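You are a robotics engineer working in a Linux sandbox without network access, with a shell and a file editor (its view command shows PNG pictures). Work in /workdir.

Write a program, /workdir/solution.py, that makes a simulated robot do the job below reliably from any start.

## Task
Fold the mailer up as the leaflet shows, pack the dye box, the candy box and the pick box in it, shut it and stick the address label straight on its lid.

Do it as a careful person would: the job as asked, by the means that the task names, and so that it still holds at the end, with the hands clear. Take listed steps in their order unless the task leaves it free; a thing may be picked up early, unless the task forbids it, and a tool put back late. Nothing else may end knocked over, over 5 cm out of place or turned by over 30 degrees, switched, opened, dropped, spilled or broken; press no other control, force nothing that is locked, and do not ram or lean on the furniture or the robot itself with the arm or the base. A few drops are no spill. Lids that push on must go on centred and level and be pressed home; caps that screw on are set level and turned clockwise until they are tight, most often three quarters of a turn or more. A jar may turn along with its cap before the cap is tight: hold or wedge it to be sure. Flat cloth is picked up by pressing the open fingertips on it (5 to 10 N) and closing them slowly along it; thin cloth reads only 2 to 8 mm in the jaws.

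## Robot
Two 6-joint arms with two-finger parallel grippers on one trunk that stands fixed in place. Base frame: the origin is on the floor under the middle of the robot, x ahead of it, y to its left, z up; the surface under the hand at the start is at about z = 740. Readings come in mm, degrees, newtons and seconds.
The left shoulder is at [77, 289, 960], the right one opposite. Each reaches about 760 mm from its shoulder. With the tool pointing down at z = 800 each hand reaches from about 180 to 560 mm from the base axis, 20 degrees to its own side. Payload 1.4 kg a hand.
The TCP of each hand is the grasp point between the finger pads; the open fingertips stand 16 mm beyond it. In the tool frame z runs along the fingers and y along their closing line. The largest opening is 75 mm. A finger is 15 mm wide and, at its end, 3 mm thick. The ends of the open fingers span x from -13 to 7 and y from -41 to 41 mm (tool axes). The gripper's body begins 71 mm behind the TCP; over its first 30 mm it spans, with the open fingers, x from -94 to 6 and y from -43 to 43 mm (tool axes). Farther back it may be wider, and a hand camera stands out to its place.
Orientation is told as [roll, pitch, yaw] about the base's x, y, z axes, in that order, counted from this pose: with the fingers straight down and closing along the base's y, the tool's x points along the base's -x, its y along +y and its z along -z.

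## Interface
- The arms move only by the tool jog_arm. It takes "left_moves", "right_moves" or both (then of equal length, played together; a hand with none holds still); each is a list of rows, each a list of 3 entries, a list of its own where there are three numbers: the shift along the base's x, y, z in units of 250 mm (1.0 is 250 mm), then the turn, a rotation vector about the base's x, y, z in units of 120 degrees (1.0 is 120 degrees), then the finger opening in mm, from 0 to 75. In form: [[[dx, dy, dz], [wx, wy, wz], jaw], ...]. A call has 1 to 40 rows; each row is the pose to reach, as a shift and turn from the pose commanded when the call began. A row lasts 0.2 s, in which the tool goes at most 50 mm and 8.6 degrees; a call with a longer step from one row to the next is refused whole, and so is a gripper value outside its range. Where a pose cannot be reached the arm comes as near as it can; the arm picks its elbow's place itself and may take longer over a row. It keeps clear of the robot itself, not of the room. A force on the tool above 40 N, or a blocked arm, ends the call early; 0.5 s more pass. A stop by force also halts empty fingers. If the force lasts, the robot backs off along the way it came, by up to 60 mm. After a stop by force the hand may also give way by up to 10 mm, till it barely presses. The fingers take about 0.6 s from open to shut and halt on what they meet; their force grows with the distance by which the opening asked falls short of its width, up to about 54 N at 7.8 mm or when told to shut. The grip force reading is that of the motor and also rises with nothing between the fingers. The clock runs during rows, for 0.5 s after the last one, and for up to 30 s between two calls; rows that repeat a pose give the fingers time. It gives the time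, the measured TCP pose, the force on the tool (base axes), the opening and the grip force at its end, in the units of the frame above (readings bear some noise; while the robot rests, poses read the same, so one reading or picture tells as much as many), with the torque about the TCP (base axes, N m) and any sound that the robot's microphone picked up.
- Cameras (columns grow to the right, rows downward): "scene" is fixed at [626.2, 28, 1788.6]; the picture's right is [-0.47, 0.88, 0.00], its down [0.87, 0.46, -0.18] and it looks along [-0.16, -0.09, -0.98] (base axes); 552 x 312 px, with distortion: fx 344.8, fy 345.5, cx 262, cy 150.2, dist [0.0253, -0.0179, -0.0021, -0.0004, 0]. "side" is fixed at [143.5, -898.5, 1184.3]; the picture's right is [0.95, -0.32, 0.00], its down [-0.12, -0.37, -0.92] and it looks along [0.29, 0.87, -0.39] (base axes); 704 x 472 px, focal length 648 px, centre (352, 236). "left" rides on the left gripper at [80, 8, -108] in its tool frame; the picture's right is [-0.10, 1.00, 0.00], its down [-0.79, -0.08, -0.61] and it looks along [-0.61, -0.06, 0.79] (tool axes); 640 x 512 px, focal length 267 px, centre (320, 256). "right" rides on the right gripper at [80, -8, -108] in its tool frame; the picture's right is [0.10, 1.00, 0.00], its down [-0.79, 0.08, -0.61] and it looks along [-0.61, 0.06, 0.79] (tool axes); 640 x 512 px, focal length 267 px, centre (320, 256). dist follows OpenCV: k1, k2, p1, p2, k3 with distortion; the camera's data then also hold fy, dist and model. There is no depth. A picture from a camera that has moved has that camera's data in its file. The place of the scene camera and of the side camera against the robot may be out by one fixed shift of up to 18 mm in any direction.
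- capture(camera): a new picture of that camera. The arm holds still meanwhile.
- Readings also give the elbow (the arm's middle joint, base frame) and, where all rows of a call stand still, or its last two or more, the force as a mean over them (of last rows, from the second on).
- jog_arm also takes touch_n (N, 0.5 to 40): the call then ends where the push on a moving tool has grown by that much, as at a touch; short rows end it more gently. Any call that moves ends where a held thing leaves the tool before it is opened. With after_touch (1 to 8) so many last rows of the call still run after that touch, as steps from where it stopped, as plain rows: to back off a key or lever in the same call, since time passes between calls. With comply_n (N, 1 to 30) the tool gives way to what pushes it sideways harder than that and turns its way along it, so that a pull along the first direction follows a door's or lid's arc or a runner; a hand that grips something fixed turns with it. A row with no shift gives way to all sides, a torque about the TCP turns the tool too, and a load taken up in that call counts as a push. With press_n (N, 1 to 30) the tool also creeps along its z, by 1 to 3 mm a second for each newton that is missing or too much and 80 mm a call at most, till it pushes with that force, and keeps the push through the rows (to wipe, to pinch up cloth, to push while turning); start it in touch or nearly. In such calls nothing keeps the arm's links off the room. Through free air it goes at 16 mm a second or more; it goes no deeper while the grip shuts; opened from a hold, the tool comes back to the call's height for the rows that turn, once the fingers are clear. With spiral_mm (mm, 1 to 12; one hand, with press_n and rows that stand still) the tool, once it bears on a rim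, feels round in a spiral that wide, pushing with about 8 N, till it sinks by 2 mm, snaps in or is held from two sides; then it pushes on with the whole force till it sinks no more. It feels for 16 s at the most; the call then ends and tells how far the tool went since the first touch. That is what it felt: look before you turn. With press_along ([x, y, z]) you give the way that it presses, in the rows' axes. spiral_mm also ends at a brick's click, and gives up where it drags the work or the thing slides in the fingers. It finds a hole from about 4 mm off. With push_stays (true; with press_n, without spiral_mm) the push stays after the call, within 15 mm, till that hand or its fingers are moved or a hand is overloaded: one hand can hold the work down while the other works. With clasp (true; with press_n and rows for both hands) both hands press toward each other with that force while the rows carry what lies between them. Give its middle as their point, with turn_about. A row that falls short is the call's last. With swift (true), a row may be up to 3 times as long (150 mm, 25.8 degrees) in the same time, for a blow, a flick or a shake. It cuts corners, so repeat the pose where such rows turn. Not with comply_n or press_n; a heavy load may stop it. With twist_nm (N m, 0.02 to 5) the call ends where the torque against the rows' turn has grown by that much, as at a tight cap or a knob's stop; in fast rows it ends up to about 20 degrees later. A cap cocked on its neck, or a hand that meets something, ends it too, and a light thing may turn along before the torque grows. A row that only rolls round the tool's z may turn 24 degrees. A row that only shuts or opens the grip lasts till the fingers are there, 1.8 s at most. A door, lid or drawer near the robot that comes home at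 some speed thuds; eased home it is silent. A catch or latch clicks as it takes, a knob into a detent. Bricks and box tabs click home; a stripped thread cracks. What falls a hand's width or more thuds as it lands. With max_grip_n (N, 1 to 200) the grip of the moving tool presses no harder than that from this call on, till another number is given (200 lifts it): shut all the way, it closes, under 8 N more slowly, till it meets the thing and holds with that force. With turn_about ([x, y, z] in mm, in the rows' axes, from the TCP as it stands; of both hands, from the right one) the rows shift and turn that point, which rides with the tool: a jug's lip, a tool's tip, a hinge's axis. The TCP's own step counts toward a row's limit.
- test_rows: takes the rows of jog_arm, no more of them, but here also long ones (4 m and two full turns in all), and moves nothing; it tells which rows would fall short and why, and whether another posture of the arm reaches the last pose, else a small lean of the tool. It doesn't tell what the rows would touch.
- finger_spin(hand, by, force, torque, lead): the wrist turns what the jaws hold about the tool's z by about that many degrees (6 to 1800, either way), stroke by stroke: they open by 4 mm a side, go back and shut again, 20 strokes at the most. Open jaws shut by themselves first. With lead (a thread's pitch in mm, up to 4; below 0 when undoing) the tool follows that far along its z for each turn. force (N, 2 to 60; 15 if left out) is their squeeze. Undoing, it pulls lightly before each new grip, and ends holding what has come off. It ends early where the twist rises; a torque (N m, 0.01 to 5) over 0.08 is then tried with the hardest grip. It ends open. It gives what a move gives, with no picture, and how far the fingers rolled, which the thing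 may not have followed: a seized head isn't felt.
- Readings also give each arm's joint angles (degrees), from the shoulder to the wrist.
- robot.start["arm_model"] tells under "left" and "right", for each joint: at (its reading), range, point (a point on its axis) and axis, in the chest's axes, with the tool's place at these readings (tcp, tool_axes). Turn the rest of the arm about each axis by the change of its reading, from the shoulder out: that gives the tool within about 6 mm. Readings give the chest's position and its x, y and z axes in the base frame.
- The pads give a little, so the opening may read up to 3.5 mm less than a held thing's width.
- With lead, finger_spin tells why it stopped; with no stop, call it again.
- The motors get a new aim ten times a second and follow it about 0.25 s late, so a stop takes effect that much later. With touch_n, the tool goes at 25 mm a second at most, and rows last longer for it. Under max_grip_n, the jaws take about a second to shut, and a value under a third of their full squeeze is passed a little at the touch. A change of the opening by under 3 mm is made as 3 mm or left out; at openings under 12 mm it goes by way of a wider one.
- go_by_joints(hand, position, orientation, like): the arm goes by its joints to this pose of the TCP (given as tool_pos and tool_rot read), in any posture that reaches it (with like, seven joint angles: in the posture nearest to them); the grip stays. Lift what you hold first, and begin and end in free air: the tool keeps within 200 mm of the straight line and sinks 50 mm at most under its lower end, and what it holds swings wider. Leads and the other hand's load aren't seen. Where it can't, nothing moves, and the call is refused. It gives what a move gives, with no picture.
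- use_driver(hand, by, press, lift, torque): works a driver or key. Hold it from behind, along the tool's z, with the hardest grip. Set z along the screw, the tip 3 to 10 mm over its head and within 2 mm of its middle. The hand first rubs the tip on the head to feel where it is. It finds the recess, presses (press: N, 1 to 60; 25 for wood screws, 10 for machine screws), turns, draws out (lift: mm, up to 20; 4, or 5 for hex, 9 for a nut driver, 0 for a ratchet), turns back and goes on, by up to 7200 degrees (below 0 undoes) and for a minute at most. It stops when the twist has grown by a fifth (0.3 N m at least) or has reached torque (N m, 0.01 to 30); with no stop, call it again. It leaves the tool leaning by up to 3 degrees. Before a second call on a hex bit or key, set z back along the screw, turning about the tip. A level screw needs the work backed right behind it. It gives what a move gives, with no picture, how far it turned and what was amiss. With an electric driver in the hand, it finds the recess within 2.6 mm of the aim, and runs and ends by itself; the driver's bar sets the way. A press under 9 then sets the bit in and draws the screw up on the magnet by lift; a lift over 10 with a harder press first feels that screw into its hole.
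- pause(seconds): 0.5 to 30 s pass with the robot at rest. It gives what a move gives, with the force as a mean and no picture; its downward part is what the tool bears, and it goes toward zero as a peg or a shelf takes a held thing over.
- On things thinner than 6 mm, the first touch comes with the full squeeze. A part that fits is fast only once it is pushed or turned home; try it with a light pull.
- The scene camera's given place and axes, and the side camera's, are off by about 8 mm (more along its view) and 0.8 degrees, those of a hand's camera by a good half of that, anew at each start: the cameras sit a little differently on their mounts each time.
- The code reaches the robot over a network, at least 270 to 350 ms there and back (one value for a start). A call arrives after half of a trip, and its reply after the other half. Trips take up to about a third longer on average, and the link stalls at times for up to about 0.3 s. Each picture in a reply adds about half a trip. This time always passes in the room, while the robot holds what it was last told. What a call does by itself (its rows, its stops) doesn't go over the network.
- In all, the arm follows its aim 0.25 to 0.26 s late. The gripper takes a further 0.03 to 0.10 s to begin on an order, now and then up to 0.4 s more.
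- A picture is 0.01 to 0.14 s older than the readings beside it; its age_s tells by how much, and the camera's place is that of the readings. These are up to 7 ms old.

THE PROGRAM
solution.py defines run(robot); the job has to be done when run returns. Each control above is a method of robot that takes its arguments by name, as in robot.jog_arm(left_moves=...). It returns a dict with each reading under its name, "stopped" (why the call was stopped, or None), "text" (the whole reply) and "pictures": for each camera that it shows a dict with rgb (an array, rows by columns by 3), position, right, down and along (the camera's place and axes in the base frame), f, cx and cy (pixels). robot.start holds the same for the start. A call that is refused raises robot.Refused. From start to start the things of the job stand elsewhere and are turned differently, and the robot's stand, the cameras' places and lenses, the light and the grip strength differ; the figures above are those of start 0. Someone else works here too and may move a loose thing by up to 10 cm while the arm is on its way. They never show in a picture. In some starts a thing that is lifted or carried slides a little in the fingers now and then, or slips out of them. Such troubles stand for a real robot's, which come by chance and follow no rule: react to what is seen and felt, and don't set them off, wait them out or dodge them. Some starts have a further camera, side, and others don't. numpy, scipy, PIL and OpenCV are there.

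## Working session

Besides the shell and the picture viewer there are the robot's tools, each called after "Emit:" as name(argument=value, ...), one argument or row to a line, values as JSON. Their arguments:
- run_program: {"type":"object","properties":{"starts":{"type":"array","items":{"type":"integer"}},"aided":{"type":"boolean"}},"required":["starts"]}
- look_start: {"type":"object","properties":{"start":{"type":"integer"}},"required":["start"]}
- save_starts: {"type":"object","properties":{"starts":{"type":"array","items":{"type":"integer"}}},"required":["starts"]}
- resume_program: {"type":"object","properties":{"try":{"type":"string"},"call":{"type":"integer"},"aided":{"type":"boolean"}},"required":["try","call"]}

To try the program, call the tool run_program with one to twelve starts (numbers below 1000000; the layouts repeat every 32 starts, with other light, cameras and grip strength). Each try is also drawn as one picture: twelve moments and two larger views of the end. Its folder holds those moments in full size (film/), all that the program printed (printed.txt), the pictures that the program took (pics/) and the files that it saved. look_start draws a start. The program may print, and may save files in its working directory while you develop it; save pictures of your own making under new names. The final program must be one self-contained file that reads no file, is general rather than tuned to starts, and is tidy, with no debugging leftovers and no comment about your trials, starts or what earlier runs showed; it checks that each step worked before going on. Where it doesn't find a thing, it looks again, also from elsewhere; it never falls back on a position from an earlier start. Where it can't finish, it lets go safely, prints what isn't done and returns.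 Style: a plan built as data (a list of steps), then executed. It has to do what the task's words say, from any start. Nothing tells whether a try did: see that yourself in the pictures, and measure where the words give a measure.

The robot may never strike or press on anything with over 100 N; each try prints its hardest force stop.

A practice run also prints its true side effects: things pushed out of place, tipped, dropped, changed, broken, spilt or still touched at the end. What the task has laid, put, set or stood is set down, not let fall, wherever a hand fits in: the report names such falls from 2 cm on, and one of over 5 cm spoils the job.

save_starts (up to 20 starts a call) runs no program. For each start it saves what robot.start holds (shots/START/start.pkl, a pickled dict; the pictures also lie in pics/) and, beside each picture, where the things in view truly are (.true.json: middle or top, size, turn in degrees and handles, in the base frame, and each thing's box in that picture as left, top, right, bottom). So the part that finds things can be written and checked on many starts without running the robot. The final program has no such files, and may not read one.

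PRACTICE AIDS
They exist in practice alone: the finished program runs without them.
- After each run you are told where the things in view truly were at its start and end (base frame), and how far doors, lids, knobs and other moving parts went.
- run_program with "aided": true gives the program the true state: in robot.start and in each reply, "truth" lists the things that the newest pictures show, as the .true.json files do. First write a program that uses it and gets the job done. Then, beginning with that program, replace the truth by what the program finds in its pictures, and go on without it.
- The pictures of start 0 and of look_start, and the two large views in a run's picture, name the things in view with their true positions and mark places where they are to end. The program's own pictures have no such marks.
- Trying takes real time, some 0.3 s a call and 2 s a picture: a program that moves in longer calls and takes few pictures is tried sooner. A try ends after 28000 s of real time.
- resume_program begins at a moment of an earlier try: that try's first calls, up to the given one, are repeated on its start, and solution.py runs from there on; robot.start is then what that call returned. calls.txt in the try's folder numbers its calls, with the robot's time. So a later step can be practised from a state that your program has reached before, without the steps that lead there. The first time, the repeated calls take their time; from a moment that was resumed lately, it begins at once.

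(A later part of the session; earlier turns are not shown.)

```bash
cd /workdir; for f in lib.py kin.py rig.py; do echo "=========== $f"; cat $f; done
```

```text
=========== lib.py
"""development helpers (not part of the final program)"""
import numpy as np, time, os, pickle, json, re
from scipy.spatial.transform import Rotation as Rot
np.set_printoptions(precision=1,suppress=True,linewidth=200)
R0=np.diag([-1.,1,-1])
def rpy(r): return Rot.from_euler('xyz',r,degrees=True).as_matrix()@R0
def to_rpy(R): return Rot.from_matrix(R@R0).as_euler('xyz',degrees=True)
def rv(v): return Rot.from_rotvec(np.asarray(v,float),degrees=True).as_matrix()
def logR(R): return Rot.from_matrix(R).as_rotvec(degrees=True)
def Rz(a): return rv([0,0,a])
def A(*a): return np.array(a,float)
HANDS=('left','right')
class Dev:
    def __init__(s,robot):
        s.r=robot; s.last=robot.start; s.T={}; s.log=[]; s.moves=[]
        s.cmd={}; s.jaw={h:s.last[h+'_opening'] for h in HANDS}
        for h in HANDS: s.jaw[h]=min(75,s.jaw[h]); s.sync(h)
        s.note(s.last)
    def pos(s,h): return np.array(s.last[h+'_tool_pos'])
    def rot(s,h): return rpy(s.last[h+'_tool_rot'])
    def force(s,h): return np.array(s.last[h+'_contact_force'])
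    def sync(s,h): s.cmd[h]=(s.pos(h),s.rot(h))
    def resync(s,h): s.cmd[h]=(s.pos(h),s.cmd[h][1])
    def note(s,r):
        if 'left_tool_pos' in r: s.last=r
        s.fresh=set()
        for t in r.get('truth',[]) or []: s.T[t['name']]=t; s.fresh.add(t['name'])
    def cap(s,c):
        r=s.r.capture(camera=c); s.note(r)
        p=dict(r['pictures'][c]); s.log.append(dict(cam=c,pic=p,read={k:v for k,v in s.last.items() if k not in('pictures','truth','text')},truth=r.get('truth')))
        return p
    def save(s): pickle.dump(s.log,open('log.pkl','wb')); pickle.dump(s.moves,open('moves.pkl','wb'))
    def M(s):
        m=s.T['mailer']; return np.array(m['centre']),Rz(m['yaw'])
    def angles(s):
        o=[]
        for k,t in s.T.items():
            if 'now' in t and abs(t['now'])>0.6 and k in s.fresh:
                o.append(''.join(w[0] for w in k.split()[1:]).upper()+('w' if 'wing' in k else '')+'=%.0f'%t['now'])
        m=s.T.get('mailer',{})
        return 'M%s y%s t%s '%(np.array(m.get('centre',[0])).astype(int),m.get('yaw'),m.get('tilt'))+' '.join(sorted(o))
    def go(s,left=None,right=None,v=200,w=40,hold=0,tag=None,**kw):
        """each hand: list of (p,R,jaw) waypoints (None keeps); both lists are played together"""
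        W={h:x for h,x in(('left',left),('right',right)) if x is not None}
        W={h:(x if isinstance(x,list) else [x]) for h,x in W.items()}
        n=max(len(x) for x in W.values()); rows={h:[] for h in W}
        cur={h:(*s.cmd[h],s.jaw[h]) for h in W}
        for i in range(n):
            nx={}
            for h,x in W.items():
                q=tuple(x[min(i,len(x)-1)])+(None,None)
                nx[h]=(cur[h][0] if q[0] is None else np.asarray(q[0],float),cur[h][1] if q[1] is None else q[1],cur[h][2] if q[2] is None else q[2])
            k=int(np.ceil(max(max(np.linalg.norm(nx[h][0]-cur[h][0])/(v*.2),np.linalg.norm(logR(nx[h][1]@cur[h][1].T))/(w*.2),1e-6) for h in W)))
            for h in W:
                d=logR(nx[h][1]@cur[h][1].T)
                for j in range(1,k+1): rows[h].append((cur[h][0]+(nx[h][0]-cur[h][0])*j/k,rv(d*j/k)@cur[h][1],nx[h][2]))
            cur=nx
        for h in W:
            C=[s.clamp(h,p,R) for p,R,j in rows[h]];k=max(abs(c[2]) for c in C)
            if k>3: print('   clamp',h,k)
            rows[h]=[(c[0],c[1],r[2]) for c,r in zip(C,rows[h])];rows[h]+=[rows[h][-1]]*hold
        N=len(next(iter(rows.values())))
        for a in range(0,N,40):
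            mv={h+'_moves':[[((p-s.cmd[h][0])/250).tolist(),(logR(R@s.cmd[h][1].T)/120).tolist(),float(j)] for p,R,j in rows[h][a:a+40]] for h in W}
            r=s.r.jog_arm(**mv,**kw); s.note(r)
            odd=[k+': '+str(r[k]) for k in r if not k.startswith(('left_','right_','chest','left joints','right joints','stops so')) and k not in('stopped','text','time','truth','pictures')]
            for h in W:
                part=rows[h][a:a+40];p,R,j=part[-1]; was=s.cmd[h]
                if r['stopped'] or any('reach' in o for o in odd):
                    m=re.search(r'row (\d+)',str(r['stopped'] or odd));k=min(int(m.group(1)) if m else len(part),len(part))-1
                    p0,Ra=(part[k-1][:2] if k else was);p1,Rb,j=part[k];dd=p1-p0;L=np.linalg.norm(dd)
                    if L>.5:
                        f=(s.pos(h)-p0)@dd/L**2; p=p0+f*dd;R=rv(np.clip(f,0,1)*logR(Rb@Ra.T))@Ra
                    else: p,R=p1,Rb
                    if 'touch_n' not in kw: p=s.pos(h)
                if 'press_n' in kw:
                    al=np.array(kw.get('press_along',R[:,2]),float);al/=np.linalg.norm(al);p=p+al*(al@(s.pos(h)-p)+(.5 if abs(al[2])>.8 else 2)*max(0,-al@s.force(h)))
                s.cmd[h]=(p,R); s.jaw[h]=j
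                if 'now the measured' in str(r['stopped']): s.sync(h)
            s.moves.append(dict(cmd=dict(s.cmd),kw=kw,hands=list(W),read={k:v for k,v in r.items() if k not in('pictures','truth','text')}))
            if (r['stopped'] or odd) and not ('touch_n' in kw and 'changed by' in str(r['stopped'])): print('   !',str(r['stopped'])[:90],[o[:160] for o in odd if o[:9]!='stopped i'])
            if r['stopped']: break
        if tag is not None:
            print(tag,'t=%.0f'%r['time'],*['%s p%s e%s F%s'%(h[0],*[x.round().astype(int) for x in(s.pos(h),s.pos(h)-s.cmd[h][0],s.force(h))]) for h in W],'|',s.angles())
        return r
=========== kin.py
from lib import *
SIDE={'left':1,'right':-1}
LIM=np.array([[-148,173],[-88,118],[2,175],[-88,88],[2,178],[-118,118]],float)
def chain(h):
    s=SIDE[h]
    P=np.array([[60,300*s,960],[80,300*s,960],[80,300*s,1224],[20,300*s,1469],[20,300*s,1543],[20,300*s,1543]],float)
    Ax=np.array([[0,0,-s],[0,1,0],[0,1,0],[0,1,0],[-s,0,0],[0,1,0]],float)
    return P,Ax,A(64,133.7*s,1543),np.array([[1,0,0],[0,0,-s],[0,s,0]],float)
def fk(h,q,full=False):
    P,Ax,p,R=chain(h); Q=np.eye(3);t=np.zeros(3);pts=[];ax=[]
    for i in range(6):
        pts.append(Q@P[i]+t);ax.append(Q@Ax[i])
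        r=rv(Ax[i]*q[i]); t=t+Q@(P[i]-r@P[i]);Q=Q@r
    return (Q@p+t,Q@R,np.array(pts),np.array(ax)) if full else (Q@p+t,Q@R)
def ik(h,p,R):
    s=SIDE[h];W=p-166.3*R[:,2]-44*R[:,0]-A(60,300*s,960)
    az=np.arctan2(W[1],W[0]);e=A(np.cos(az),np.sin(az),0);n=A(-e[1],e[0],0)
    z=R[:,2];q5=np.degrees(np.arccos(np.clip(-s*z@n,-1,1)))
    pitch=np.arctan2(z@e,z[2])%(2*np.pi)
    r=W@e-20-74*np.sin(pitch);u=W[2]-74*np.cos(pitch);D=np.hypot(r,u);L1,L2=264,np.hypot(60,245)
    c=(D*D-L1*L1-L2*L2)/(2*L1*L2)
    if abs(c)>1: return None
    b=np.arccos(c);q2=np.arctan2(r,u)-np.arctan2(L2*np.sin(b),L1+L2*np.cos(b));q3=b+np.arctan2(60,245)
    x0=e*np.cos(pitch)-A(0,0,np.sin(pitch))
    q6=-s*np.degrees(np.arctan2(np.cross(x0,R[:,0])@z,x0@R[:,0]))
    return A(-s*np.degrees(az),np.degrees(q2),np.degrees(q3),np.degrees(pitch-q2-q3),q5,q6)
def margin(h,p,R):
    q=ik(h,np.asarray(p,float),R)
    if q is None: return -99
    return min((q-LIM[:,0]).min(),(LIM[:,1]-q).min(),q[2]-22)
def joints(r,h): return np.delete(np.array(r[h+'_joint angles']),2)
if __name__=='__main__':
    for s in (0,7,13):
        d=pickle.load(open(f'shots/{s}/start.pkl','rb'))
        for h in HANDS:
            q=joints(d,h);p,R=fk(h,q);print(p-d[h+'_tool_pos'],to_rpy(R)-d[h+'_tool_rot'],ik(h,p,R)-q)
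    for pitch in (30,15,0,-15,-30,-45,-60,-75,-90):
        for z in (756,830,900):
            ok=[r for r in range(0,900,10) if margin('right',A(60+r,-300,z),rpy([0,pitch,0]))>2]
            print(pitch,z,(ok[0],ok[-1]) if ok else None,end=' | ')
        print()
KP=A(320,320,320,36,15,12)
OFF28={'left':A(-0.15,1.14,-1.06,0.82,0.91,0.31),'right':A(-0.41,1.,-0.91,1.01,0.31,0.78)}
def to_cmd(h,p,R,off):
    q=ik(h,p,R)
    if q is None: print('unreachable',h,p);return p,R
    return fk(h,q-off)
def to_true(h,p,R,off): return fk(h,ik(h,p,R)+off)
def to_cmd_f(h,p,R,off,F,at):
    """command that brings the tool to p,R while it pushes with F (N) at the point at"""
    q=ik(h,p,R)
    if q is None: print('unreachable',h,p);return p,R
    _,_,P,Ax=fk(h,q,True);tau=(np.cross((at-P)/1000,F)*Ax).sum(1)
    return fk(h,q-off+np.degrees(tau/KP))
def est_force(h,pc,Rc,p,R,at):
    """force that the tool exerts at a point, from how far the joints trail the command"""
    q=ik(h,p,R)
    if q is None or ik(h,pc,Rc) is None: return np.zeros(3)
    tau=np.radians(ik(h,pc,Rc)-q)*KP;_,_,P,Ax=fk(h,q,True);J=np.cross(Ax,(at-P)/1000);w=1/A(1,1,1,.15,.1,.1)
    return np.linalg.lstsq(J*w[:,None],tau*w,rcond=None)[0]
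def within_reach(h,p,R):
    """the pose itself, or the nearest one pitched about the fingertips that the arm reaches"""
    if margin(h,p,R)>.5: return p,R,0
    tip=p+16*R[:,2];e=tip-A(60,300*SIDE[h],0);n=A(-e[1],e[0],0)/np.hypot(e[0],e[1])
    for k in range(1,60):
        for s in(1,-1):
            Q=rv(n*s*k)@R;q=tip-16*Q[:,2]
            if margin(h,q,Q)>.5: return q,Q,s*k
    return p,R,99
def to_cmd_f(h,p,R,off,F,at):
    p,R,k=within_reach(h,p,R)
    q=ik(h,p,R);_,_,P,Ax=fk(h,q,True);tau=(np.cross((at-P)/1000,F)*Ax).sum(1)
    return fk(h,q-off+np.degrees(tau/KP))
def to_cmd(h,p,R,off): return to_cmd_f(h,p,R,off,np.zeros(3),p)
Dev.clamp=staticmethod(within_reach)
=========== rig.py
"""aided development rig: poses in the mailer frame"""
from kin import *
TIP=16.
SGN={'right':1,'left':-1}
BASE_R=np.array([[0,-1,0],[-1,0,0],[0,0,-1.]]).T
def orient(s,yaw=0,out=0,back=0): return rv([back,s*out,0])@Rz(s*yaw)@BASE_R
def pose(h,c,Q,u,v,z,yaw=0,out=0,back=0,jaw=0,f=0):
    """tip at (u,v,z), mirrored for the left hand; f=+1 means the outer (yaw 0) or rear (yaw 90) finger"""
    s=SGN[h];R=Q@orient(s,yaw,out,back)
    return A(c[0],c[1],740+6*abs(R[2,0]))+Q@A(s*u,v,z)-R@A(0,-s*f*jaw/2,TIP),R,jaw
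class Rig(Dev):
    off=OFF28
    def look(s): s.c,s.Q=s.M()
    def w(s,h,*a,**k):
        p,R,j=pose(h,s.c,s.Q,*a,**k);return (*to_cmd(h,p,R,s.off[h]),j)
    def mv(s,h,*W,**kw):
        return s.go(**{h:[s.w(h,*x) for x in W]},**kw)
    def D(s,h,u,v,z): return s.Q@A(SGN[h]*u,v,z)
    def tip(s,h,f=0):
        p,R=to_true(h,s.pos(h),s.rot(h),s.off[h]);t=(p+R@A(0,-SGN[h]*f*s.jaw[h]/2,TIP)-A(*s.c[:2],740))@s.Q;t[0]*=SGN[h];return t
    def rel(s,h,d,**kw): return s.go(**{h:(s.cmd[h][0]+d,)},**kw)
    def touch(s,h,depth=35):
        s.resync(h);return s.rel(h,A(0,0,-depth),touch_n=4)
    def land(s,h,u,v,*o,z=0,f=0):
        for dz in(-6,-11):
            s.mv(h,(u,v,z+dz,*o),v=30,hold=1);z0=s.tip(h,f)[2]
            if z0-z-dz>2.5: break
        return z0
    def wv(s,h,x,y,z,yaw,jaw):
        R=Rz(yaw)@R0;return (*to_cmd(h,A(x,y,740+z+TIP),R,s.off[h]),jaw)
    def anchor(s,h):
        p,R=s.pos(h),s.rot(h)
        r=s.r.go_by_joints(hand=h,position=p.tolist(),orientation=to_rpy(R).tolist(),like=s.last[h+'_joint angles']);s.note(r);s.cmd[h]=(p,R)
    def hold(s,h,u,v,*o,n=14):
        s.mv(h,(u,v,60,*o),(u,v,14,*o),hold=1);z0=s.land(h,u,v,*o,z=3);s.mv(h,(u,v,z0-n/2,*o),v=30)
    def up(s,h,dz=50,**kw):
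        s.go(**{h:(s.cmd[h][0]+A(0,0,dz),)},v=120,hold=1,**kw)
    def say(s,tag,h=None,f=0):
        print(tag,'t=%.0f'%s.last['time'],*(['tip',s.tip(h,f).round().astype(int),'F',s.force(h).round().astype(int),'j%.1f'%s.last[h+'_opening']] if h else []),s.angles())
    def wf(s,h,a,F,fp=0):
        """waypoint with a push F (mailer frame, mirrored) at finger fp"""
        p,R,j=pose(h,s.c,s.Q,*a);at=p+R@A(0,-SGN[h]*fp*j/2,TIP)
        return (*to_cmd_f(h,p,R,s.off[h],s.D(h,*F),at),j)
    def ang(s,h):
        p,R=to_true(h,s.pos(h),s.rot(h),s.off[h]);z=R[:,2]@s.Q
        return A(np.degrees(np.arctan2(-z[0]*SGN[h],-z[2])),np.degrees(np.arctan2(z[1],-z[2])))
    def push(s,h,f=0):
        p,R=s.pos(h),s.rot(h);F=est_force(h,*s.cmd[h],p,R,p+R@A(0,-SGN[h]*f*s.last[h+'_opening']/2,TIP))@s.Q;F[0]*=SGN[h];return F
    def say2(s,tag,h):
        j=s.jaw[h];s.jaw[h]=s.last[h+'_opening']
        I=lambda x:','.join('%.0f'%k for k in x);print(tag,'tips',I(s.tip(h,-1)),I(s.tip(h,1)),'lean',I(s.ang(h)),'P',I(s.push(h)),'F',I(s.force(h)),'j%.1f g%.0f'%(s.last[h+'_opening'],s.last[h+'_gripper_force']),s.angles());s.jaw[h]=j
    def settle(s,h,W,N):
        """lower onto something until the push is about N; W(dz) is the waypoint"""
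        dz=3.
        for k in range(4):
            s.go(**{h:W(dz)},v=30,hold=1);P=-s.push(h)[2]-3
            if abs(P-N)<3: break
            dz+=np.clip((P-N)/4,-3,3)
        return dz
```

```bash
cd /workdir; for f in ops.py ops2.py ops3.py ops4.py ops5.py ops6.py; do echo "=========== $f"; cat $f; done
```

```text
=========== ops.py
from rig import *
rad=np.radians
def cs(a): return A(np.cos(rad(a)),np.sin(rad(a)))
def other(h): return 'left' if h=='right' else 'right'
def drag(d,h,goal,yaw=-90):
    for k in range(3):
        d.look();e=A(*goal,0)-A(*d.c[:2],0)
        if np.linalg.norm(e)<8: break
        d.hold(h,20,30,0,0,0,70,n=8);d.rel(h,e*(1+12/np.linalg.norm(e)),v=40,hold=2);d.say('drag',h);d.up(h,30)
    d.look()
def lift(d,h,at,L,top,o,I=20):
    """at(r,z) gives the tip place r out from the hinge; the edge is carried up by friction"""
    d.mv(h,(*at(L+10,60),*o),(*at(L+10,14),*o),hold=2);z0=d.land(h,*at(L+10,0)[:2],*o)
    d.mv(h,(*at(L+10,z0),*o),(*at(L+2-I,z0-.5),*o),v=25,hold=2);d.say(' edge',h)
    d.mv(h,*[(*at(L*cs(a)[0]+2-I*cs(a*.7)[0],z0+L*cs(a)[1]),*o) for a in np.linspace(0,top,8)],v=25,hold=1);d.say(' top',h)
    d.mv(h,(*at(L*cs(top)[0]+8,L*cs(top)[1]+4),*o),(*at(L+18,L*cs(top)[1]),*o),v=80);d.say(' free')
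def push(d,h,at,L,top,o,z=8):
    r=L-13;a0=np.degrees(np.arcsin(z/r))
    d.mv(h,(*at(L+18,z+25),*o),(*at(L+12,z),*o),hold=1)
    d.mv(h,*[(*at(*(r*cs(a)+A(0,1.4))),*o) for a in np.arange(a0,top+1,(top-a0)/10)],v=40,hold=3);d.say(' over',h)
    d.mv(h,*[(*at(*((r+k)*cs(a))),*o) for a,k in((min(top-30,100),8),(min(top-45,70),20),(min(top-45,60),45))],v=80);d.say(' rest')
def hold_base(d,h,v=38): d.hold(h,122,v,0,-1.5,0,70,n=16);d.say('hold',h)
def front_lift(d):
    d.mv('right',(160,-100,160,60));d.mv('left',(60,45,150,90,20))
    d.hold('left',-15,45,90,20,0,0,n=18);d.cap('side');d.look()
    lift(d,'right',lambda r,z:(30,-59-r,z),69.5,70,lambda a:(90,8,a/3),I=22)
    d.mv('right',(100,-130,130,90));d.up('left',100)
def front_over(d):
    h='right';o=(90,15,0,0,0)
    d.mv(h,(88,-135,80,*o),(88,-135,25,*o),hold=1)
    d.mv(h,*[(88,v,z,*o) for v,z in((-118,28),(-103,38),(-80,46),(-60,48),(-40,46),(-19,32))],v=50,hold=4);d.say('front over',h,-1)
    d.mv(h,(88,-45,55,*o),(88,-85,60,*o),(88,-90,110,*o),v=80,hold=1);d.say('front rest')
def front_ear(d,h):
    W=[(100+r*np.cos(rad(a)),-63+r*np.sin(rad(a)),z,y) for a,r,z,y in((-50,55,42,-30),(-10,38,42,-30),(30,36,42,-20),(60,36,42,-10),(90,36,42,0),(120,36,42,15),(140,36,42,30))]
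    d.mv(h,(*W[0][:2],110,W[0][3]),W[0]);d.mv(h,*W[1:],v=50,hold=3);d.say('ear over',h)
    d.mv(h,W[4],W[3],(*W[3][:2],110,0),v=80,hold=1);d.say('ear rest')
def side_lift(d,h):
    d.mv(h,(256,0,110));lift(d,h,lambda r,z:(173.3+r,0,z),74,80,lambda a:(0,a/5,0),I=18)
def move_box(d,h,name,to):
    t=d.T[name];x,y,_=t['centre'];mid=-SGN[h]*-45;yaw=(t['yaw']-mid+90)%180-90+mid
    d.go(**{h:[d.wv(h,x,y,80,yaw,74),d.wv(h,x,y,25,yaw,74)]},hold=1);d.go(**{h:d.wv(h,x,y,4,yaw,74)},v=60,hold=1)
    d.go(**{h:(None,None,0)},hold=3,max_grip_n=20);d.say('grip',h)
    d.go(**{h:[d.wv(h,x,y,50,yaw,0),d.wv(h,*to[:2],50,to[2],0)]});d.go(**{h:d.wv(h,*to[:2],3,to[2],0)},v=50,hold=1)
    d.go(**{h:(None,None,74)},hold=2,max_grip_n=200);d.up(h,80);print(d.T[name])
def ear_lift(d,h,sv,top=100):
    at=lambda r,z:(100+r,sv*88,z);b=-8*(sv<0)
    d.mv(h,(165,sv*88,110));lift(d,h,at,53.5,52,(0,0,b));push(d,h,at,53.5,top,(0,25,b))
def ear_raise(d,h,sv,top,ear=62,r=45,n=30):
    """pinch the standing ear and swing its wall up"""
    e=rad(ear);u=100+n*np.cos(e);nn=n*np.sin(e);lean=90-ear
    P=lambda a,j:(u,sv*(59+r*cs(a)[0]-nn*cs(a)[1]),1.4+r*cs(a)[1]+nn*cs(a)[0],0,lean,(-8-.3*a) if sv<0 else .5*a,j)
    p=P(0,44);d.mv(h,(u+25,p[1],100,*p[3:]),(u+12,*p[1:]),hold=1);d.say(' around',h)
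    d.mv(h,P(0,0),v=20,hold=4,max_grip_n=8);d.say(' pinched',h)
    d.mv(h,*[P(a,0) for a in np.linspace(0,top,8)],v=30,hold=2);d.say(' raised',h)
    return P(top,0)
def front_stroke(d,h,u,top,out=0,N=20,b=3,g=14):
    d.mv(h,(u,-130,60,90,out,b,75,-1),(u,-130,12,90,out,b,75,-1),hold=1)
    def W(v0,a,N,fp,j=75,jj=75,dz=0):
        p,R,_=d.wf(h,(u,v0,2.8+dz,90,out,-a,jj,1),(0,0,-N),fp);return p,R,j
    dz=d.settle(h,lambda dz:W(-54,-b,N,0,dz=dz-1),N)-1
    d.go(**{h:W(-56,-b,N,0,55,70,dz)},hold=5,max_grip_n=g);d.say2('squeezed',h)
    d.go(**{h:[W(-56,a,N,1,55,70,dz) for a in np.linspace(-b,top,9)]},w=20,hold=1);d.say2('turned',h)
    d.go(**{h:[W(-56,a,N*.6,1,55,70,dz) for a in np.linspace(top,top*.4,4)]},w=30,hold=0)
    d.go(**{h:W(-56,top*.4,N*.5,1,75,75,dz)},hold=2,max_grip_n=200);d.up(h,40);d.cap('side');d.look();print(d.angles())
def front_fork(d,h,u,a0,out=0,b=2,last=-30):
    depth=69.5*cs(a0)[1]
    def P(a,b):
        al=rad(max(0,90-a-b));j=depth*np.tan(al)+2.8/np.cos(al)
        return A(-59,1.4)+69.5*A(-cs(a)[0],cs(a)[1])+depth*A(cs(b)[1],-cs(b)[0])-1.4*cs(b),min(j,69)
    def W(a,b,N=0,jaw=0,dz=0):
        E,j=P(a,b);p,R,_=d.wf(h,(u,E[0]+4,E[1]+dz,90,out*np.clip((a-90)/(-last),0,1),b,j,-1),(0,0,-N),1);return p,R,jaw
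    d.mv(h,(u,-129,70,90,0,b,75,-1),(u,-129,15,90,0,b,75,-1),hold=1)
    dz=d.settle(h,lambda dz:W(a0,b,6,75,dz),6);d.say2('around',h)
    d.go(**{h:W(a0,b,6,0,dz)},hold=4,max_grip_n=30);d.say2('fork',h)
    a1=a0
    for a in np.linspace(a0,90-b,5)[1:]:
        d.go(**{h:[W(x,b,3) for x in np.linspace(a1,a,4)[1:]]},v=30,hold=1);d.say2('fork %d'%a,h);a1=a
    d.go(**{h:W(90-b,b,3)},hold=3,max_grip_n=200);d.say2('firm',h)
    for a in(105,90-last):
        d.go(**{h:[W(a-8,98-a,3),W(a,90-a,3)]},v=30,w=20,hold=1);d.say2('twist %d'%a,h)
=========== ops2.py
from rig import *
from ops import drag,move_box,cs,rad,other
def see(d,tag=''):
    d.cap('side');a=d.angles();d.cap('scene');d.look()
    o={k:t['now'] for k,t in d.T.items() if 'now' in t and abs(t['now'])>2}
    m=d.T['mailer'];print('  >',tag,'t=%.0f M%s %s t%s'%(d.last['time'],m['centre'][:2],m['yaw'],m['tilt']),' '.join(sorted(''.join(w[0] for w in k.split()[1:]).upper()+('w' if 'wing' in k else '')+'=%.0f'%x for k,x in o.items())))
def now(d,k): return d.T.get('mailer '+k,{'now':0})['now']
def stroke(d,h,at,top,N=20,g=11,tilts=(3,4.2,1.8,5)):
    """at(r,z,a) gives pose arguments (u,v,z,yaw,out,back) of the pressing finger r out from its hinge, turned by a; at.f is that finger"""
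    def W(r,a,N,fp,j=75,jj=75,z=2.8):
        p,R,_=d.wf(h,(*at(r,z,a),jj,at.f),np.array(at.push)*N*.25*(fp>0)+A(0,0,-N),fp*at.f);return p,R,j
    r0=at.L-75+at.gap;r1=r0+2;jj=70
    for b in tilts:
        d.go(**{h:[W(r0,-b,0,0,z=60),W(r0,-b,0,0,z=16)]},hold=1)
        z=1.8+d.settle(h,lambda dz:W(r0,-b,N,0,z=1.8+dz),N)
        d.go(**{h:W(r1,-b,N,0,55,jj,z)},hold=5,max_grip_n=g);d.say2('squeezed',h)
        d.go(**{h:[W(r1,a,N,1,55,jj,z) for a in np.linspace(-b,top,9)]},w=20,hold=1);d.say2('turned',h)
        ok=d.last[h+'_opening']>58 and d.last[h+'_gripper_force']>4
        d.go(**{h:[W(r1,a,N*.6,1,55,jj,z) for a in np.linspace(top,top*.4,4)]},w=30)
        d.go(**{h:W(r1,top*.4,N*.4,1,75,75,z)},hold=2,max_grip_n=200)
        d.go(**{h:(d.cmd[h][0]-50*d.cmd[h][1][:,2],)},v=120,hold=1);see(d)
        if ok: return True
def site(f,L,gap,push,fn): fn.f,fn.L,fn.gap,fn.push=f,L,gap,push;return fn
FRONT=site(1,69.5,.5,(0,1,0),lambda r,z,a:(75,-59-r,z,90,8,-a))
BACK=site(-1,66.5,4.5,(0,-1,0),lambda r,z,a:(117,59+r,z,90,8,a))
SIDE_=site(-1,74,2,(-1,0,0),lambda r,z,a:(173.3+r,0,z,0,-a,0))
def front_twist(d,h,u=75,out=20,top=50,xc=340):
    def W(v,z,b,j,N=0,dv=0,jc=None):
        p,R,_=d.wf(h,(u,v+dv,z,90,out,b,max(j,3),1),(0,0,-N),1);return p,R,j if jc is None else jc
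    d.go(**{h:[W(-54,70,2,75),W(-54,18,2,75)]},hold=1)
    z=3+d.settle(h,lambda dz:W(-54,3+dz,2,75,4),4);d.say2('around',h)
    d.go(**{h:W(-59,z+1,2,62,4,jc=0)},v=30,hold=4,max_grip_n=12);d.say2('touch',h)
    d.go(**{h:[W(-61,z+6,1,45,4,jc=0),W(-63,z+14,0,25,4,jc=0),W(-59,z+16,0,3,2,jc=0)]},v=12,hold=2,max_grip_n=28);d.say2('forked',h)
    d.go(**{h:W(-58,z+5,0,0,2)},v=15,hold=1,max_grip_n=12);d.say2('seated',h)
    d.go(**{h:W(-58,z+7,0,0,0)},hold=2,max_grip_n=200)
    dv=min(0,xc-d.c[0]);d.go(**{h:W(-58,z+7,0,0,0,dv)},v=50);r=z+4
    H=lambda a:W(-59+r*cs(a)[1]+1.4*cs(a)[0],3+r*cs(a)[0],-a,0,0,dv)
    d.go(**{h:[H(a) for a in np.linspace(0,top,7)]},w=20,hold=2);d.say2('twisted',h);d.cap('side');print(d.angles())
    d.go(**{h:[H(a) for a in np.linspace(top,-8,7)]},w=30);d.go(**{h:W(-60,z+7,8,0,0)},v=50,hold=1)
    d.go(**{h:W(-47,z+8,4,30)},hold=3);d.up(h,90);see(d)
def hold(d,h,u=62,v=-10,N=18,o=(0,0,0,70)):
    W=lambda z,N:d.wf(h,(u,v,z,*o,0),(0,0,-N),0)
    d.go(**{h:[W(110,0),W(16,0)]},hold=1);d.settle(h,lambda dz:W(2+dz,N),N);d.cap('side');d.look()
def sweep(d,h,W,v=40,hold=3): d.mv(h,*W,v=v,hold=hold)
def back_ear(d,h):
    from ops import lift
    at=lambda r,z:(100+r,88,z);b=8
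    d.mv(h,(165,88,110,0,0,b));lift(d,h,at,53.5,52,(0,0,b));d.cap('side');d.look()
    r=40;P=lambda a,r,out:(100+r*cs(a)[0],88,1.4+r*cs(a)[1],0,out,b+4)
    d.mv(h,(175,88,30,0,28,b),(168,88,5,0,28,b),hold=1)
    d.mv(h,*[P(a,r,28-a/10) for a in np.arange(10,151,14)],v=40,hold=3);d.say2('over',h)
    d.mv(h,P(110,48,15),P(75,60,15),P(70,110,5),v=80);see(d)
=========== ops3.py
from ops2 import *
QUIET=False
def brief(d,tag,h):
    d.cap('side')
    if tag in('sq','tu') and QUIET: return
    j=d.jaw[h];d.jaw[h]=d.last[h+'_opening'];I=lambda x:','.join('%.0f'%k for k in x)
    print(tag,I(d.tip(h,-1)),I(d.tip(h,1)),'L',I(d.ang(h)),'P',I(d.push(h)),'j%.1f'%d.last[h+'_opening'],d.angles());d.jaw[h]=j
FRONT=site(1,69.5,.5,(0,1,0),lambda r,z,a:(75,-59-r,z,90,8,-a))
EAR=site(-1,53.5,5,(-1,0,0),lambda r,z,a:(100+r,85,z,0,-a,12))
SIDE_=site(-1,67.2,3,(-1,0,0),lambda r,z,a:(180.1+r,-10,z,0,-a,5))
def ratchet(d,h,at,top=40,last=50,N=20,g=11,n=8,once=False,tilts=(3,4.2,1.8,5.4,.6)):
    J=min(75,at.L+12);r0=at.L-J+at.gap;r1=min(r0+2,-3)
    def W(a,j,N=0,fp=1,jc=None,z=2.8,r=r1):
        p,R,_=d.wf(h,(*at(r,z,a),j,at.f),np.array(at.push)*N*.25*(fp>0)+A(0,0,-N),fp*at.f);return p,R,j if jc is None else jc
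    go=lambda W,**k:d.go(**{h:W},**k);jaw=lambda:d.last[h+'_opening']
    for b in tilts:
        go([W(-b,J,z=70,r=r0),W(-b,J,z=16,r=r0)],hold=1)
        z=1.8+d.settle(h,lambda dz:W(-b,J,N,0,z=1.8+dz,r=r0),N)
        j=at.L-r1-2;go(W(-b,j,N,0,at.L-15,z),hold=6,max_grip_n=g);brief(d,'sq',h)
        if jaw()>at.L-8:
            go([W(a,j,N,1,at.L-15,z) for a in np.linspace(-b,top,9)],w=20,hold=1);brief(d,'tu',h)
            if jaw()>at.L-10: break
        go((None,None,J),hold=2,max_grip_n=200);d.up(h,40);see(d)
    else: return
    for k in range(n):
        go([W(a,j,N*.6,1,d.jaw[h],z) for a in np.linspace(top,top*.5,4)],w=30)
        go([W(top*.5,J,N*.5,1,J,z)]*3+[W(a,J,N*.5,1,J,z) for a in np.linspace(top*.5,-2,4)],w=30,hold=1,max_grip_n=200)
        if once: d.up(h,60);see(d);return
        j=at.L-5;go(W(-2,j,N,1,0,z),hold=7,max_grip_n=g);brief(d,'sq',h);j=jaw()
        if j<at.L*.6: break
        go([W(a,j,N,1,0,z) for a in np.linspace(-2,top,9)],w=20,hold=1);brief(d,'tu',h);j=jaw()
        if j<at.L*.6: break
    go(W(0,3,8,1,0,z+1,-1.4),hold=4,max_grip_n=200);brief(d,'pinch',h)
    go([W(a,3,N*.7,1,0,z+1+a/30,-1.4) for a in np.linspace(0,last,9)],w=20,hold=3);brief(d,'twist',h)
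    go([W(a,3,2,1,0,z+2,-1.4) for a in np.linspace(last,-10,5)],w=40)
    go(W(-10,24,0,1,24,z+5,-10),hold=3);go(W(-5,24,0,1,24,z+90,5));see(d)
def front_ear(d,h,top=125):
    a0=now(d,'front wall');v0=-59-42*cs(a0)[0]
    W=[(100+r*cs(a)[0],v0+r*cs(a)[1],36,y,8) for a,r,y in((-50,55,-30),(-10,40,-30),(30,40,-20),(60,40,-10),(90,40,0),(top-10,40,15),(top+8,40,30))]
    d.mv(h,(*W[0][:2],110,*W[0][3:]),W[0]);d.mv(h,*W[1:],v=50,hold=3);brief(d,'ear over',h)
    d.mv(h,W[4],(W[3][0]+15,*W[3][1:]),(W[3][0]+15,W[3][1],120,0),v=80,hold=1);see(d)
def side_up(d,h,top=100):
    sd=h+' ';t=now(d,sd+'wall top');i=now(d,sd+'inner wall')+t
    E=A(173.3,1.4)+6.8*cs(t)+18*cs(i)
    d.mv(h,(E[0]+100*cs(i)[0],-10,110,0,90-i,5,40),(E[0],-10,E[1],0,90-i,5,40),hold=1);d.go(**{h:(None,None,0)},hold=4);brief(d,'pinch',h)
    def P(a,l):
        p=A(103.3,1.4)+70*cs(a)+24*cs(90-l);return (p[0],-10,p[1],0,l,5,0)
    d.mv(h,*[P(a,(90-i)+(-40-90+i)*min(1,a/60)) for a in np.linspace(0,top,11)],v=50,hold=3);brief(d,'top',h)
    d.mv(h,P(75,-40),P(55,-38),v=50);brief(d,'back',h)
    p=P(55,-38);d.mv(h,(*p[:6],30),hold=3);d.mv(h,(p[0]-40,-10,p[2]+55,0,-35,5,30),(p[0]-20,-10,p[2]+90,0,0,5,30));see(d)
=========== ops4.py
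from ops3 import *
FRONT=site(1,69.5,3,(0,1,0),lambda r,z,a:(75,-59-r,z,90,8,-a));FRONT.k=lambda h:'front wall';FRONT.g=11;FRONT.N=22
EAR=site(-1,53.5,9,(-1,0,0),lambda r,z,a:(100+r,88,z,0,-a,12));EAR.k=lambda h:h+' back ear';EAR.g=5.5;EAR.N=18
SIDE_=site(-1,67.2,4.5,(-1,0,0),lambda r,z,a:(180.1+r,0,z,0,-a,5));SIDE_.k=lambda h:h+' inner wall';SIDE_.g=7;SIDE_.N=18
def stroke(d,h,at,top,last,b=3):
    a0=now(d,at.k(h));N=at.N;span=at.L*cs(a0)[0];r0=-min(9,at.gap+(at.L-span)*.6);J=min(75,span-r0+7)
    def W(a,j,N=0,fp=1,jc=None,z=2.8,r=r0):
        p,R,_=d.wf(h,(*at(r,z,a),j,at.f),np.array(at.push)*N*.2*(fp>0)+A(0,0,-N),fp*at.f);return p,R,j if jc is None else jc
    go=lambda W,**k:d.go(**{h:W},**k);jaw=lambda:d.last[h+'_opening'];flat=a0<6
    if not flat: b=1.5
    go([W(-b,J,z=80),W(-b,J,z=16)],hold=1)
    z=1.8+d.settle(h,lambda dz:W(-b,J,N,1-flat,z=1.8+dz),N)
    jc=at.L-15 if flat else 0
    j=span-r0;go(W(-b,j,N,1-flat,jc,z),hold=8,max_grip_n=at.g*(1.6 if a0>30 else 1));brief(d,'sq',h);j=jaw()
    if j>span-8:
        go([W(a,j,N,1,jc,z) for a in np.linspace(-b,top,9)],w=20,hold=1);brief(d,'tu',h);j=jaw()
        if flat or j>at.L*.6:
            go(W(top,min(75,j+12),N*.3,1,None,z),hold=2,max_grip_n=200);go(W(top*.6,75,0,z=35));go(W(0,75,0,z=90));see(d);return False
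    elif flat: go((None,None,J),hold=2,max_grip_n=200);d.up(h,70);see(d);return False
    go(W(0,3,8,1,0,z+1,-1.4),hold=4,max_grip_n=200);brief(d,'pinch',h)
    go([W(a,3,N*.6,1,0,z+1+a/30,-1.4) for a in np.linspace(0,last,9)],w=20,hold=3);brief(d,'twist',h)
    go([W(a,3,2,1,0,z+2,-1.4) for a in np.linspace(last,-10,5)],w=40)
    go(W(-10,24,0,1,24,z+5,-10),hold=3);go(W(-5,24,0,1,24,z+90,5));see(d);return True
def fold(d,h,at,goal,top,last,n=7):
    tilts=[3,4.2,1.8,5.4,.6,3,3]
    for k in range(n):
        if now(d,at.k(h))>goal: return
        stroke(d,h,at,top,last,tilts[k])
MIR=np.diag([-1.,1,1])
def wp(d,h,tip,R,jaw,F=(0,0,0),f=0,jc=None):
    """tip of finger f at tip with local orientation R (right-hand frame, mirrored for the left)"""
    tip=A(*tip);p=tip-R@A(0,-f*jaw/2,TIP);F=A(*F)
    if h=='left': p,tip,F,R=MIR@p,MIR@tip,MIR@F,MIR@R@np.diag([1,-1.,1])
    c=A(*d.c[:2],740);return (*to_cmd_f(h,c+d.Q@p,d.Q@R,d.off[h],d.Q@F,c+d.Q@tip),jaw if jc is None else jc)
def Rx(a): return rv([a,0,0])
def Ry(a): return rv([0,a,0])
def back_wall(d,h,top=50,a=30,b=16,keep=88):
    t0=now(d,'back wall');e=now(d,h+' back ear');l0=max(0,t0-36);t1=min(keep,t0+top-l0)
    def W(t,e,j,b=b,N=0):
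        R=Rx(t)@Ry(90-e)@Rx(l0-t0)@BASE_R
        return wp(d,h,A(0,59,1.4)+Rx(t)@A(100+b*cs(e)[0],a,b*cs(e)[1]),R,j,(0,0,-N))
    go=lambda W,**k:d.go(**{h:W},**k)
    go([W(t0,e,34,100),W(t0,e,34,70)]);go(W(t0,e,34),v=80,hold=1);go(W(t0,e,0),hold=4,max_grip_n=200);brief(d,'pinch',h)
    go([W(t,e+(82-e)*min(1,(t-t0)/20),0,N=4+10*min(1,(t-t0)/20)) for t in np.linspace(t0,t1,8)],w=20,hold=2);brief(d,'up',h)
    if t1>=keep: return True
    tr=max(t0,.64*(t1-15))
    go([W(t,75,0,N=3) for t in np.linspace(t1,tr,4)],w=30);go(W(tr,75,30),hold=3);go(W(tr,75,30,100));see(d)
def side_roll(d,h,v=-24,bk=14):
    def W(ph,de,r,L,j,F=0):
        H=A(103.3,1.4)+70*cs(ph);n=cs(ph+de-90);t=H+3.4*cs(ph+de/2)*2+(r-4)*cs(ph+de)+1.4*n
        return wp(d,h,(t[0],v,t[1]),Rx(bk)@Ry(L)@BASE_R,j,(-F*n[0],0,-F*n[1]),-1)
    T=lambda u,z,L,j,f=-1,F=(0,0,0):wp(d,h,(u,v,z),Rx(bk)@Ry(L)@BASE_R,j,F,f)
    go=lambda W,**k:d.go(**{h:W},**k)
    go([T(265,80,30,0),T(268,25,42,0)]);go(T(265,5,42,0),v=60,hold=2);brief(d,'low',h)
    go([T(232,5,42,0),W(12,20,50,42,0),W(30,28,52,42,0)],v=50,hold=1);brief(d,'a',h)
    go([W(45,40,55,40,0,2),W(60,60,55,40,60,3)],v=50,hold=1);brief(d,'b',h)
    go([W(70,75,55,40,70,3),W(78,90,55,38,68,4)],v=40,hold=1);brief(d,'c',h)
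    go([W(88,108,55,20,66,4)],v=40,hold=1);brief(d,'d',h)
    go([W(90,135,55,8,50,5)],v=40,hold=1);brief(d,'e',h)
    go([W(90,160,52,3,28,6)],v=40,hold=1);brief(d,'f',h)
    r=go([T(95,20,0,0,-1)],v=40,hold=4);brief(d,'g',h);print([l for l in r['text'].split('\n') if 'click' in l or 'sound' in l])
    go(T(88,22,0,24),hold=3);go(T(88,120,0,24));see(d)
def back_wall(d,h,a=17,b=40,l0=-20,l1=45,end=90):
    t0=now(d,'back wall');e0=now(d,h+' back ear')
    def W(t,j=0,N=0,b=b,e=None,dz=0):
        e=e0+(88-e0)*min(1,t/60) if e is None else e
        lean=l0+t if t<55 else l0+55+(l1-l0-55)*(t-55)/35
        R=Rx(t)@Ry(90-e)@Rx(lean-t)@BASE_R;c=A(0,59,1.4+dz)+Rx(t)@A(100+b*cs(e)[0],a,b*cs(e)[1])
        return wp(d,h,c+8*R[:,2],R,j,(0,0,-N))
    go=lambda W,**k:d.go(**{h:W},**k)
    go([W(0,34,b=120),W(0,34,b=80)]);go(W(0,34),v=80,hold=1);go(W(0),hold=4,max_grip_n=200);brief(d,'pinch',h)
    for t0,t1 in((0,30),(30,55),(55,75),(75,end)):
        go([W(t,N=np.interp(t,[0,30,55,90],[0,4,14,18])) for t in np.linspace(t0,t1,5)[1:]],w=20,v=40,hold=1);brief(d,'up%d'%t1,h)
    return W
def front_over(d,h,u=70,out=35,r=26,top=148,N=12,wait=0):
    t0=now(d,'front wall')
    def W(t,j=0,r=r,N=0,du=0):
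        R=Rx(90-t)@Ry(out)@Rz(90)@BASE_R
        return wp(d,h,A(u+du,-59,1.4)+Rx(90-t)@A(0,0,r),R,j,(0,0,-N))
    go=lambda W,**k:d.go(**{h:W},**k)
    go([W(90,30,140,du=40),W(t0,30,90,du=35)]);go(W(t0,30),v=80,hold=1);go(W(t0),hold=4,max_grip_n=200);brief(d,'pinch',h)
    ts=np.linspace(t0,top,4)
    for a,b in zip(ts,ts[1:]):
        off=d.cmd[h][0]-W(a)[0];off[:2]=0
        go([(W(t)[0]+off,*W(t)[1:]) for t in np.linspace(a,b,4)[1:]],w=15,v=40,hold=2,press_n=N,press_along=[0,0,-1]);brief(d,'t%d F%s'%(b,d.force(h).round()),h)
    if wait: d.r.pause(seconds=wait)
    go([W(t,N=4) for t in np.linspace(top-10,84,6)],w=30);go(W(84,24),hold=3);go(W(88,24,120,du=40));see(d)
=========== ops5.py
from ops4 import *
DOWN=[0,0,-1]
def swing(d,h,W,ts,N,**k):
    off=d.cmd[h][0]-W(ts[0])[0];off[:2]=0
    return d.go(**{h:[(W(t)[0]+off,*W(t)[1:]) for t in ts[1:]]},w=25,v=60,press_n=N,press_along=DOWN,**k)
def leave(d,h,jaw=24,by=90):
    d.go(**{h:(None,None,jaw)},hold=3);d.go(**{h:(d.cmd[h][0]-by*d.cmd[h][1][:,2],)},v=150,hold=1);d.anchor(h)
def over(d,h,key,W,top=147,N=12):
    t0=now(d,key);go=lambda W,**k:d.go(**{h:W},**k)
    go([W(90,30,140),W(t0,30,90)]);go(W(t0,30),v=80,hold=1);go(W(t0),hold=4,max_grip_n=200)
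    swing(d,h,W,np.linspace(t0,top,9),N,hold=6);brief(d,'top',h)
    swing(d,h,W,np.linspace(top,82,6),N*.6);leave(d,h);see(d)
def front_over(d,h,u=70,out=35):
    def W(t,j=0,r=26): return wp(d,h,A(u+(r-26)*np.tan(rad(out))*.6,-59,1.4)+Rx(90-t)@A(0,0,r),Rx(90-t)@Ry(out)@Rz(90)@BASE_R,j)
    over(d,h,'front wall',W,N=14)
def ear_over(d,h,back=20):
    def W(t,j=0,r=22): return wp(d,h,A(100,88-(r-22)*np.tan(rad(back))*.6,1.4)+Ry(90-t)@A(0,0,r),Ry(90-t)@Rx(back)@BASE_R,j)
    over(d,h,h+' back ear',W,top=144,N=8)
def front_ear(d,h,top=140,z=28,r=44):
    t=now(d,'front wall')
    def W(e,r=r,z=z):
        q=A(100,-59,1.4)+Rx(90-t)@A(r*cs(e)[0]+7*cs(e)[1],r*cs(e)[1]-7*cs(e)[0],z)
        return wp(d,h,q,Ry(5)@Rz(-50)@BASE_R,0)
    go=lambda W,**k:d.go(**{h:W},**k)
    go([W(-25,50,120),W(-25,50,z+10)]);go([W(e) for e in np.linspace(-10,top,11)],v=50,hold=5);brief(d,'ear',h)
    go([W(e) for e in(110,85,60)]+[W(55,50,120)],v=90,hold=1);see(d)
def back_wall(d,h,l0,t1,a=34,b=22,keep=False,N=10):
    t0=now(d,'back wall');e0=now(d,h+' back ear')
    def W(t,j=0,b=b):
        e=e0+(90-e0)*min(1,(t-t0)/30)
        return wp(d,h,A(0,59,1.4)+Rx(t)@A(100+b*cs(e)[0],a,b*cs(e)[1]),Rx(t)@Ry(90-e)@Rx(l0-t0)@BASE_R,j)
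    go=lambda W,**k:d.go(**{h:W},**k)
    p=W(t0,30);go([(p[0]-k*p[1][:,2],*p[1:]) for k in(110,55)]);go(p,v=80,hold=1);go(W(t0),hold=4,max_grip_n=200);brief(d,'pinch',h)
    swing(d,h,W,np.linspace(t0,t1,9),N,hold=5,**({'push_stays':True} if keep else {}));brief(d,'up',h)
    if keep: return
    swing(d,h,W,np.linspace(t1,.64*(t1-20),5),N*.6);leave(d,h,by=70);see(d)
def away(d,h): d.go(**{h:[(d.cmd[h][0]*A(1,1,0)+A(0,0,max(d.cmd[h][0][2],900)),),d.wv(h,330,-340*SGN[h],170,0,0)]})
def carry(d,h,x,y,yaw=-90,u=30):
    t0=now(d,'front wall');t1=max(t0,70)
    def W(t,j=0,r=30,dz=0): return wp(d,h,A(u,-59,1.4+dz)+Rx(90-t)@A(0,0,r),Rx(90-t)@Ry(10)@Rz(90)@BASE_R,j)
    go=lambda W,**k:d.go(**{h:W},**k)
    go([W(90,30,140),W(t0,30,90)]);go(W(t0,30),v=80,hold=1);go(W(t0),hold=4,max_grip_n=200);go(W(t0,dz=3))
    d.c,d.Q=A(x,y,741),Rz(yaw);go([W(t0,dz=3),W(t0)],v=80,w=20,hold=1);leave(d,h);see(d,'carried')
=========== ops6.py
from ops5 import *
class Site:
    """a free panel that lies flat: hinge point, outward direction, length, the hand's pose over it"""
    def __init__(s,key,at,n,L,R,f,gap,g,N):
        s.key,s.at,s.n,s.L,s.R,s.f,s.gap,s.g,s.N=key,A(*at,0),A(*n,0),L,R,f,gap,g,N;s.ax=np.cross(s.n,A(0,0,1))
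    def turn(s,a): return rv(s.ax*a)
def S_front(h,u=50,out=10): return Site('front wall',(u,-59),(0,-1),69.5,Ry(out)@Rz(90)@BASE_R,1,3,11,22)
def S_ear(h,back=25): return Site(h+' back ear',(100,92),(1,0),53.5,Rx(back)@BASE_R,-1,9,5.5,18)
def S_side(h,back=10): return Site(h+' inner wall',(180.1,0),(1,0),67.2,Rx(back)@BASE_R,-1,4.5,7,18)
def lowest(R): return 6*abs(R[2,0])
def stroke(d,h,S,top,last,b=3):
    a0=now(d,S.key);N=S.N;span=S.L*cs(a0)[0];r0=-min(9,S.gap+(S.L-span)*.6);J=min(75,span-r0+7)
    def W(a,j,N=0,jc=None,z=2.8,r=r0):
        R=S.turn(a)@S.R;return wp(d,h,S.at+S.n*r+A(0,0,z+lowest(R)),R,j,-S.n*N*.2*(a>0)-A(0,0,N),S.f,jc)
    go=lambda W,**k:d.go(**{h:W},**k);jaw=lambda:d.last[h+'_opening'];flat=a0<6
    if not flat: b=1.5
    def Wl(j,N,jc=None,z=2.8):
        if not flat: return W(-b,j,N,jc,z)
        R=S.turn(-b)@S.R;return wp(d,h,S.at+S.n*r0+A(0,0,z+lowest(R))-R@A(0,-S.f*j/2,0),R,j,(0,0,-N),0,jc)
    go([W(-b,J,z=80),W(-b,J,z=16)],hold=1)
    z=1.8+d.settle(h,lambda dz:Wl(J,N,z=1.8+dz),N)
    jc=S.L-15 if flat else 0
    j=span-r0;go(Wl(j,N,jc,z),hold=8,max_grip_n=S.g*(1.6 if a0>30 else 1));j=jaw();log='b%.1f z%.1f j%.0f'%(b,z,j)
    if j>span-8:
        go([W(a,j,N,jc,z) for a in np.linspace(-b,top,9)],w=20,hold=1);j=jaw();log+=' j%.0f'%j
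        if flat or j>S.L*.6:
            go(W(top,min(75,j+12),N*.3,None,z),hold=2,max_grip_n=200);go(W(top*.6,75,0,z=35));go(W(0,75,0,z=90));see(d,log);return False
    elif flat: go((None,None,J),hold=2,max_grip_n=200);d.up(h,70);see(d,log);return False
    go(W(0,3,8,0,z+1,-1.4),hold=4,max_grip_n=200)
    go([W(a,3,N*.6,0,z+1+a/30,-1.4) for a in np.linspace(0,last,9)],w=20,hold=3)
    go([W(a,3,2,0,z+2,-1.4) for a in np.linspace(last,-10,5)],w=40)
    go(W(-10,24,0,24,z+5,-10),hold=3);go(W(-5,24,0,24,z+90,5));see(d,log+' pinch');return True
def fold(d,h,S,goal,top=44,last=25,n=8):
    tilts=[3,4.2,1.8,5.4,.6,3,3,3]
    for k in range(n):
        if now(d,S.key)>goal: return
        stroke(d,h,S,top,last,tilts[k])
def over(d,h,S,r,top=0,N=12,to=None):
    """pinch the standing panel, bend it over, carry the blank"""
    t0=now(d,S.key);go=lambda W,**k:d.go(**{h:W},**k)
    def W(t,j=0,out=0,dz=0):
        R=S.turn(t-90)@S.R;return wp(d,h,S.at+A(0,0,1.4+dz)+S.turn(t)@S.n*r-out*R[:,2],R,j)
    go([W(max(t0,80),30,110),W(t0,30,65)]);go(W(t0,30),v=80,hold=1);go(W(t0),hold=4,max_grip_n=200)
    if top:
        swing(d,h,W,np.linspace(t0,top,9),N,hold=6);brief(d,'top',h);t0=.64*(top-20)
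        swing(d,h,W,np.linspace(top,t0,6),N*.6)
    if to:
        d.go(**{h:(d.cmd[h][0]+A(0,0,12),)},v=50,hold=1);d.anchor(h);d.c,d.Q=A(*to[:2],741),Rz(to[2]);go([W(t0,dz=5),W(t0,dz=1)],v=80,w=20,hold=1)
    leave(d,h);see(d)
def over(d,h,S,r,top=0,N=12,to=None,at=None):
    t0=now(d,S.key);go=lambda W,**k:d.go(**{h:W},**k)
    def W(t,j=0,out=0,dz=0):
        R=S.turn(t-90)@S.R;return wp(d,h,S.at+A(0,0,1.4+dz)+S.turn(t)@S.n*r-out*R[:,2],R,j)
    def carry(to,t):
        d.c,d.Q=A(*to[:2],741),Rz(to[2]);go([W(t,dz=4),W(t,dz=1)],v=80,w=20,hold=1)
    t1=min(t0+6,max(t0,80));z=A(0,0,50)
    p=W(t1,40,55);go([(p[0]+z,*p[1:]),p],hold=1);go(W(t1,40),v=80,hold=1);go(W(t0),hold=4,max_grip_n=200)
    if d.last[h+'_opening']<1: print('missed');return
    if at: go(W(t0,dz=4));carry(at,t0)
    if top:
        swing(d,h,W,np.linspace(t0,top,9),N,hold=6);brief(d,'top',h);t0=.64*(top-20)
        swing(d,h,W,np.linspace(top,t0,6),N*.6)
    if to:
        d.go(**{h:(d.cmd[h][0]+A(0,0,12),)},v=50,hold=1);d.anchor(h);carry(to,t0)
    leave(d,h);see(d)
def front_ear(d,h,top=140,z=28,r=44,dbg=False):
    t=now(d,'front wall')
    def W(e,r=r,z=z):
        q=A(100,-59,1.4)+Rx(90-t)@A(r*cs(e)[0]+7*cs(e)[1],r*cs(e)[1]-7*cs(e)[0],z)
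        return wp(d,h,q,Ry(5)@Rz(-50)@BASE_R,0)
    go=lambda W,**k:d.go(**{h:W},**k)
    go([W(-25,50,120),W(-25,50,z+10)]);brief(d,'down',h)
    for e in np.linspace(-10,top,11): go(W(e),v=50);brief(d,'e%d'%e,h)
    for e in(110,85,60):go(W(e),v=90);brief(d,'e%d'%e,h)
    go(W(55,50,120),v=90,hold=1);see(d)
def front_ear(d,h,top=148,r=44):
    def W(e,r=r,z=None):
        z=np.interp(e,[90,150],[28,9]) if z is None else z
        q=A(100,-59,1.4)+Rx(6)@A(r*cs(e)[0]+7*cs(e)[1],r*cs(e)[1]-7*cs(e)[0],z)
        return wp(d,h,q,Ry(5)@Rz(-50)@BASE_R,0)
    go=lambda W,**k:d.go(**{h:W},**k)
    go([W(-30,50,120),W(-30,50,38)]);go([W(e) for e in np.linspace(-10,top,11)],v=50,hold=5);brief(d,'ear',h)
    go([W(e,z=9) for e in(120,95,70)]+[W(60,50,20),W(55,50,120)],v=90,hold=1);see(d)
def front_up(d,h):
    W=lambda v,z:wp(d,h,(80,v,z),Rx(12)@Rz(90)@BASE_R,0)
    d.go(**{h:[W(-100,120),W(-100,45)]});d.go(**{h:W(-62,48)},v=50,hold=3);brief(d,'push',h);d.go(**{h:[W(-95,48),W(-95,120)]});see(d)
def back_wall(d,h,a=17,b=40,l0=-20,l1=40,end=88,N=16):
    e0=now(d,h+' back ear')
    def W(t,j=0,out=0):
        e=e0+(90-e0)*min(1,t/40);lean=np.interp(t,[0,45,90],[l0,l0+47,l1])
        R=Rx(t)@Ry(90-e)@Rx(lean-t)@BASE_R;c=A(0,59,1.4)+Rx(t)@A(100+b*cs(e)[0],a,b*cs(e)[1])
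        return wp(d,h,c+(8-out)*R[:,2],R,j)
    go=lambda W,**k:d.go(**{h:W},**k)
    go([W(0,30,90),W(0,30,40)]);go(W(0,30),v=80,hold=1);go(W(0),hold=4,max_grip_n=200);brief(d,'pinch',h)
    swing(d,h,W,np.linspace(0,30,4),5);brief(d,'up',h)
    swing(d,h,W,np.linspace(30,60,4),N);brief(d,'up',h)
    swing(d,h,W,np.linspace(60,end,4),N,hold=8,push_stays=True);brief(d,'up',h)
```

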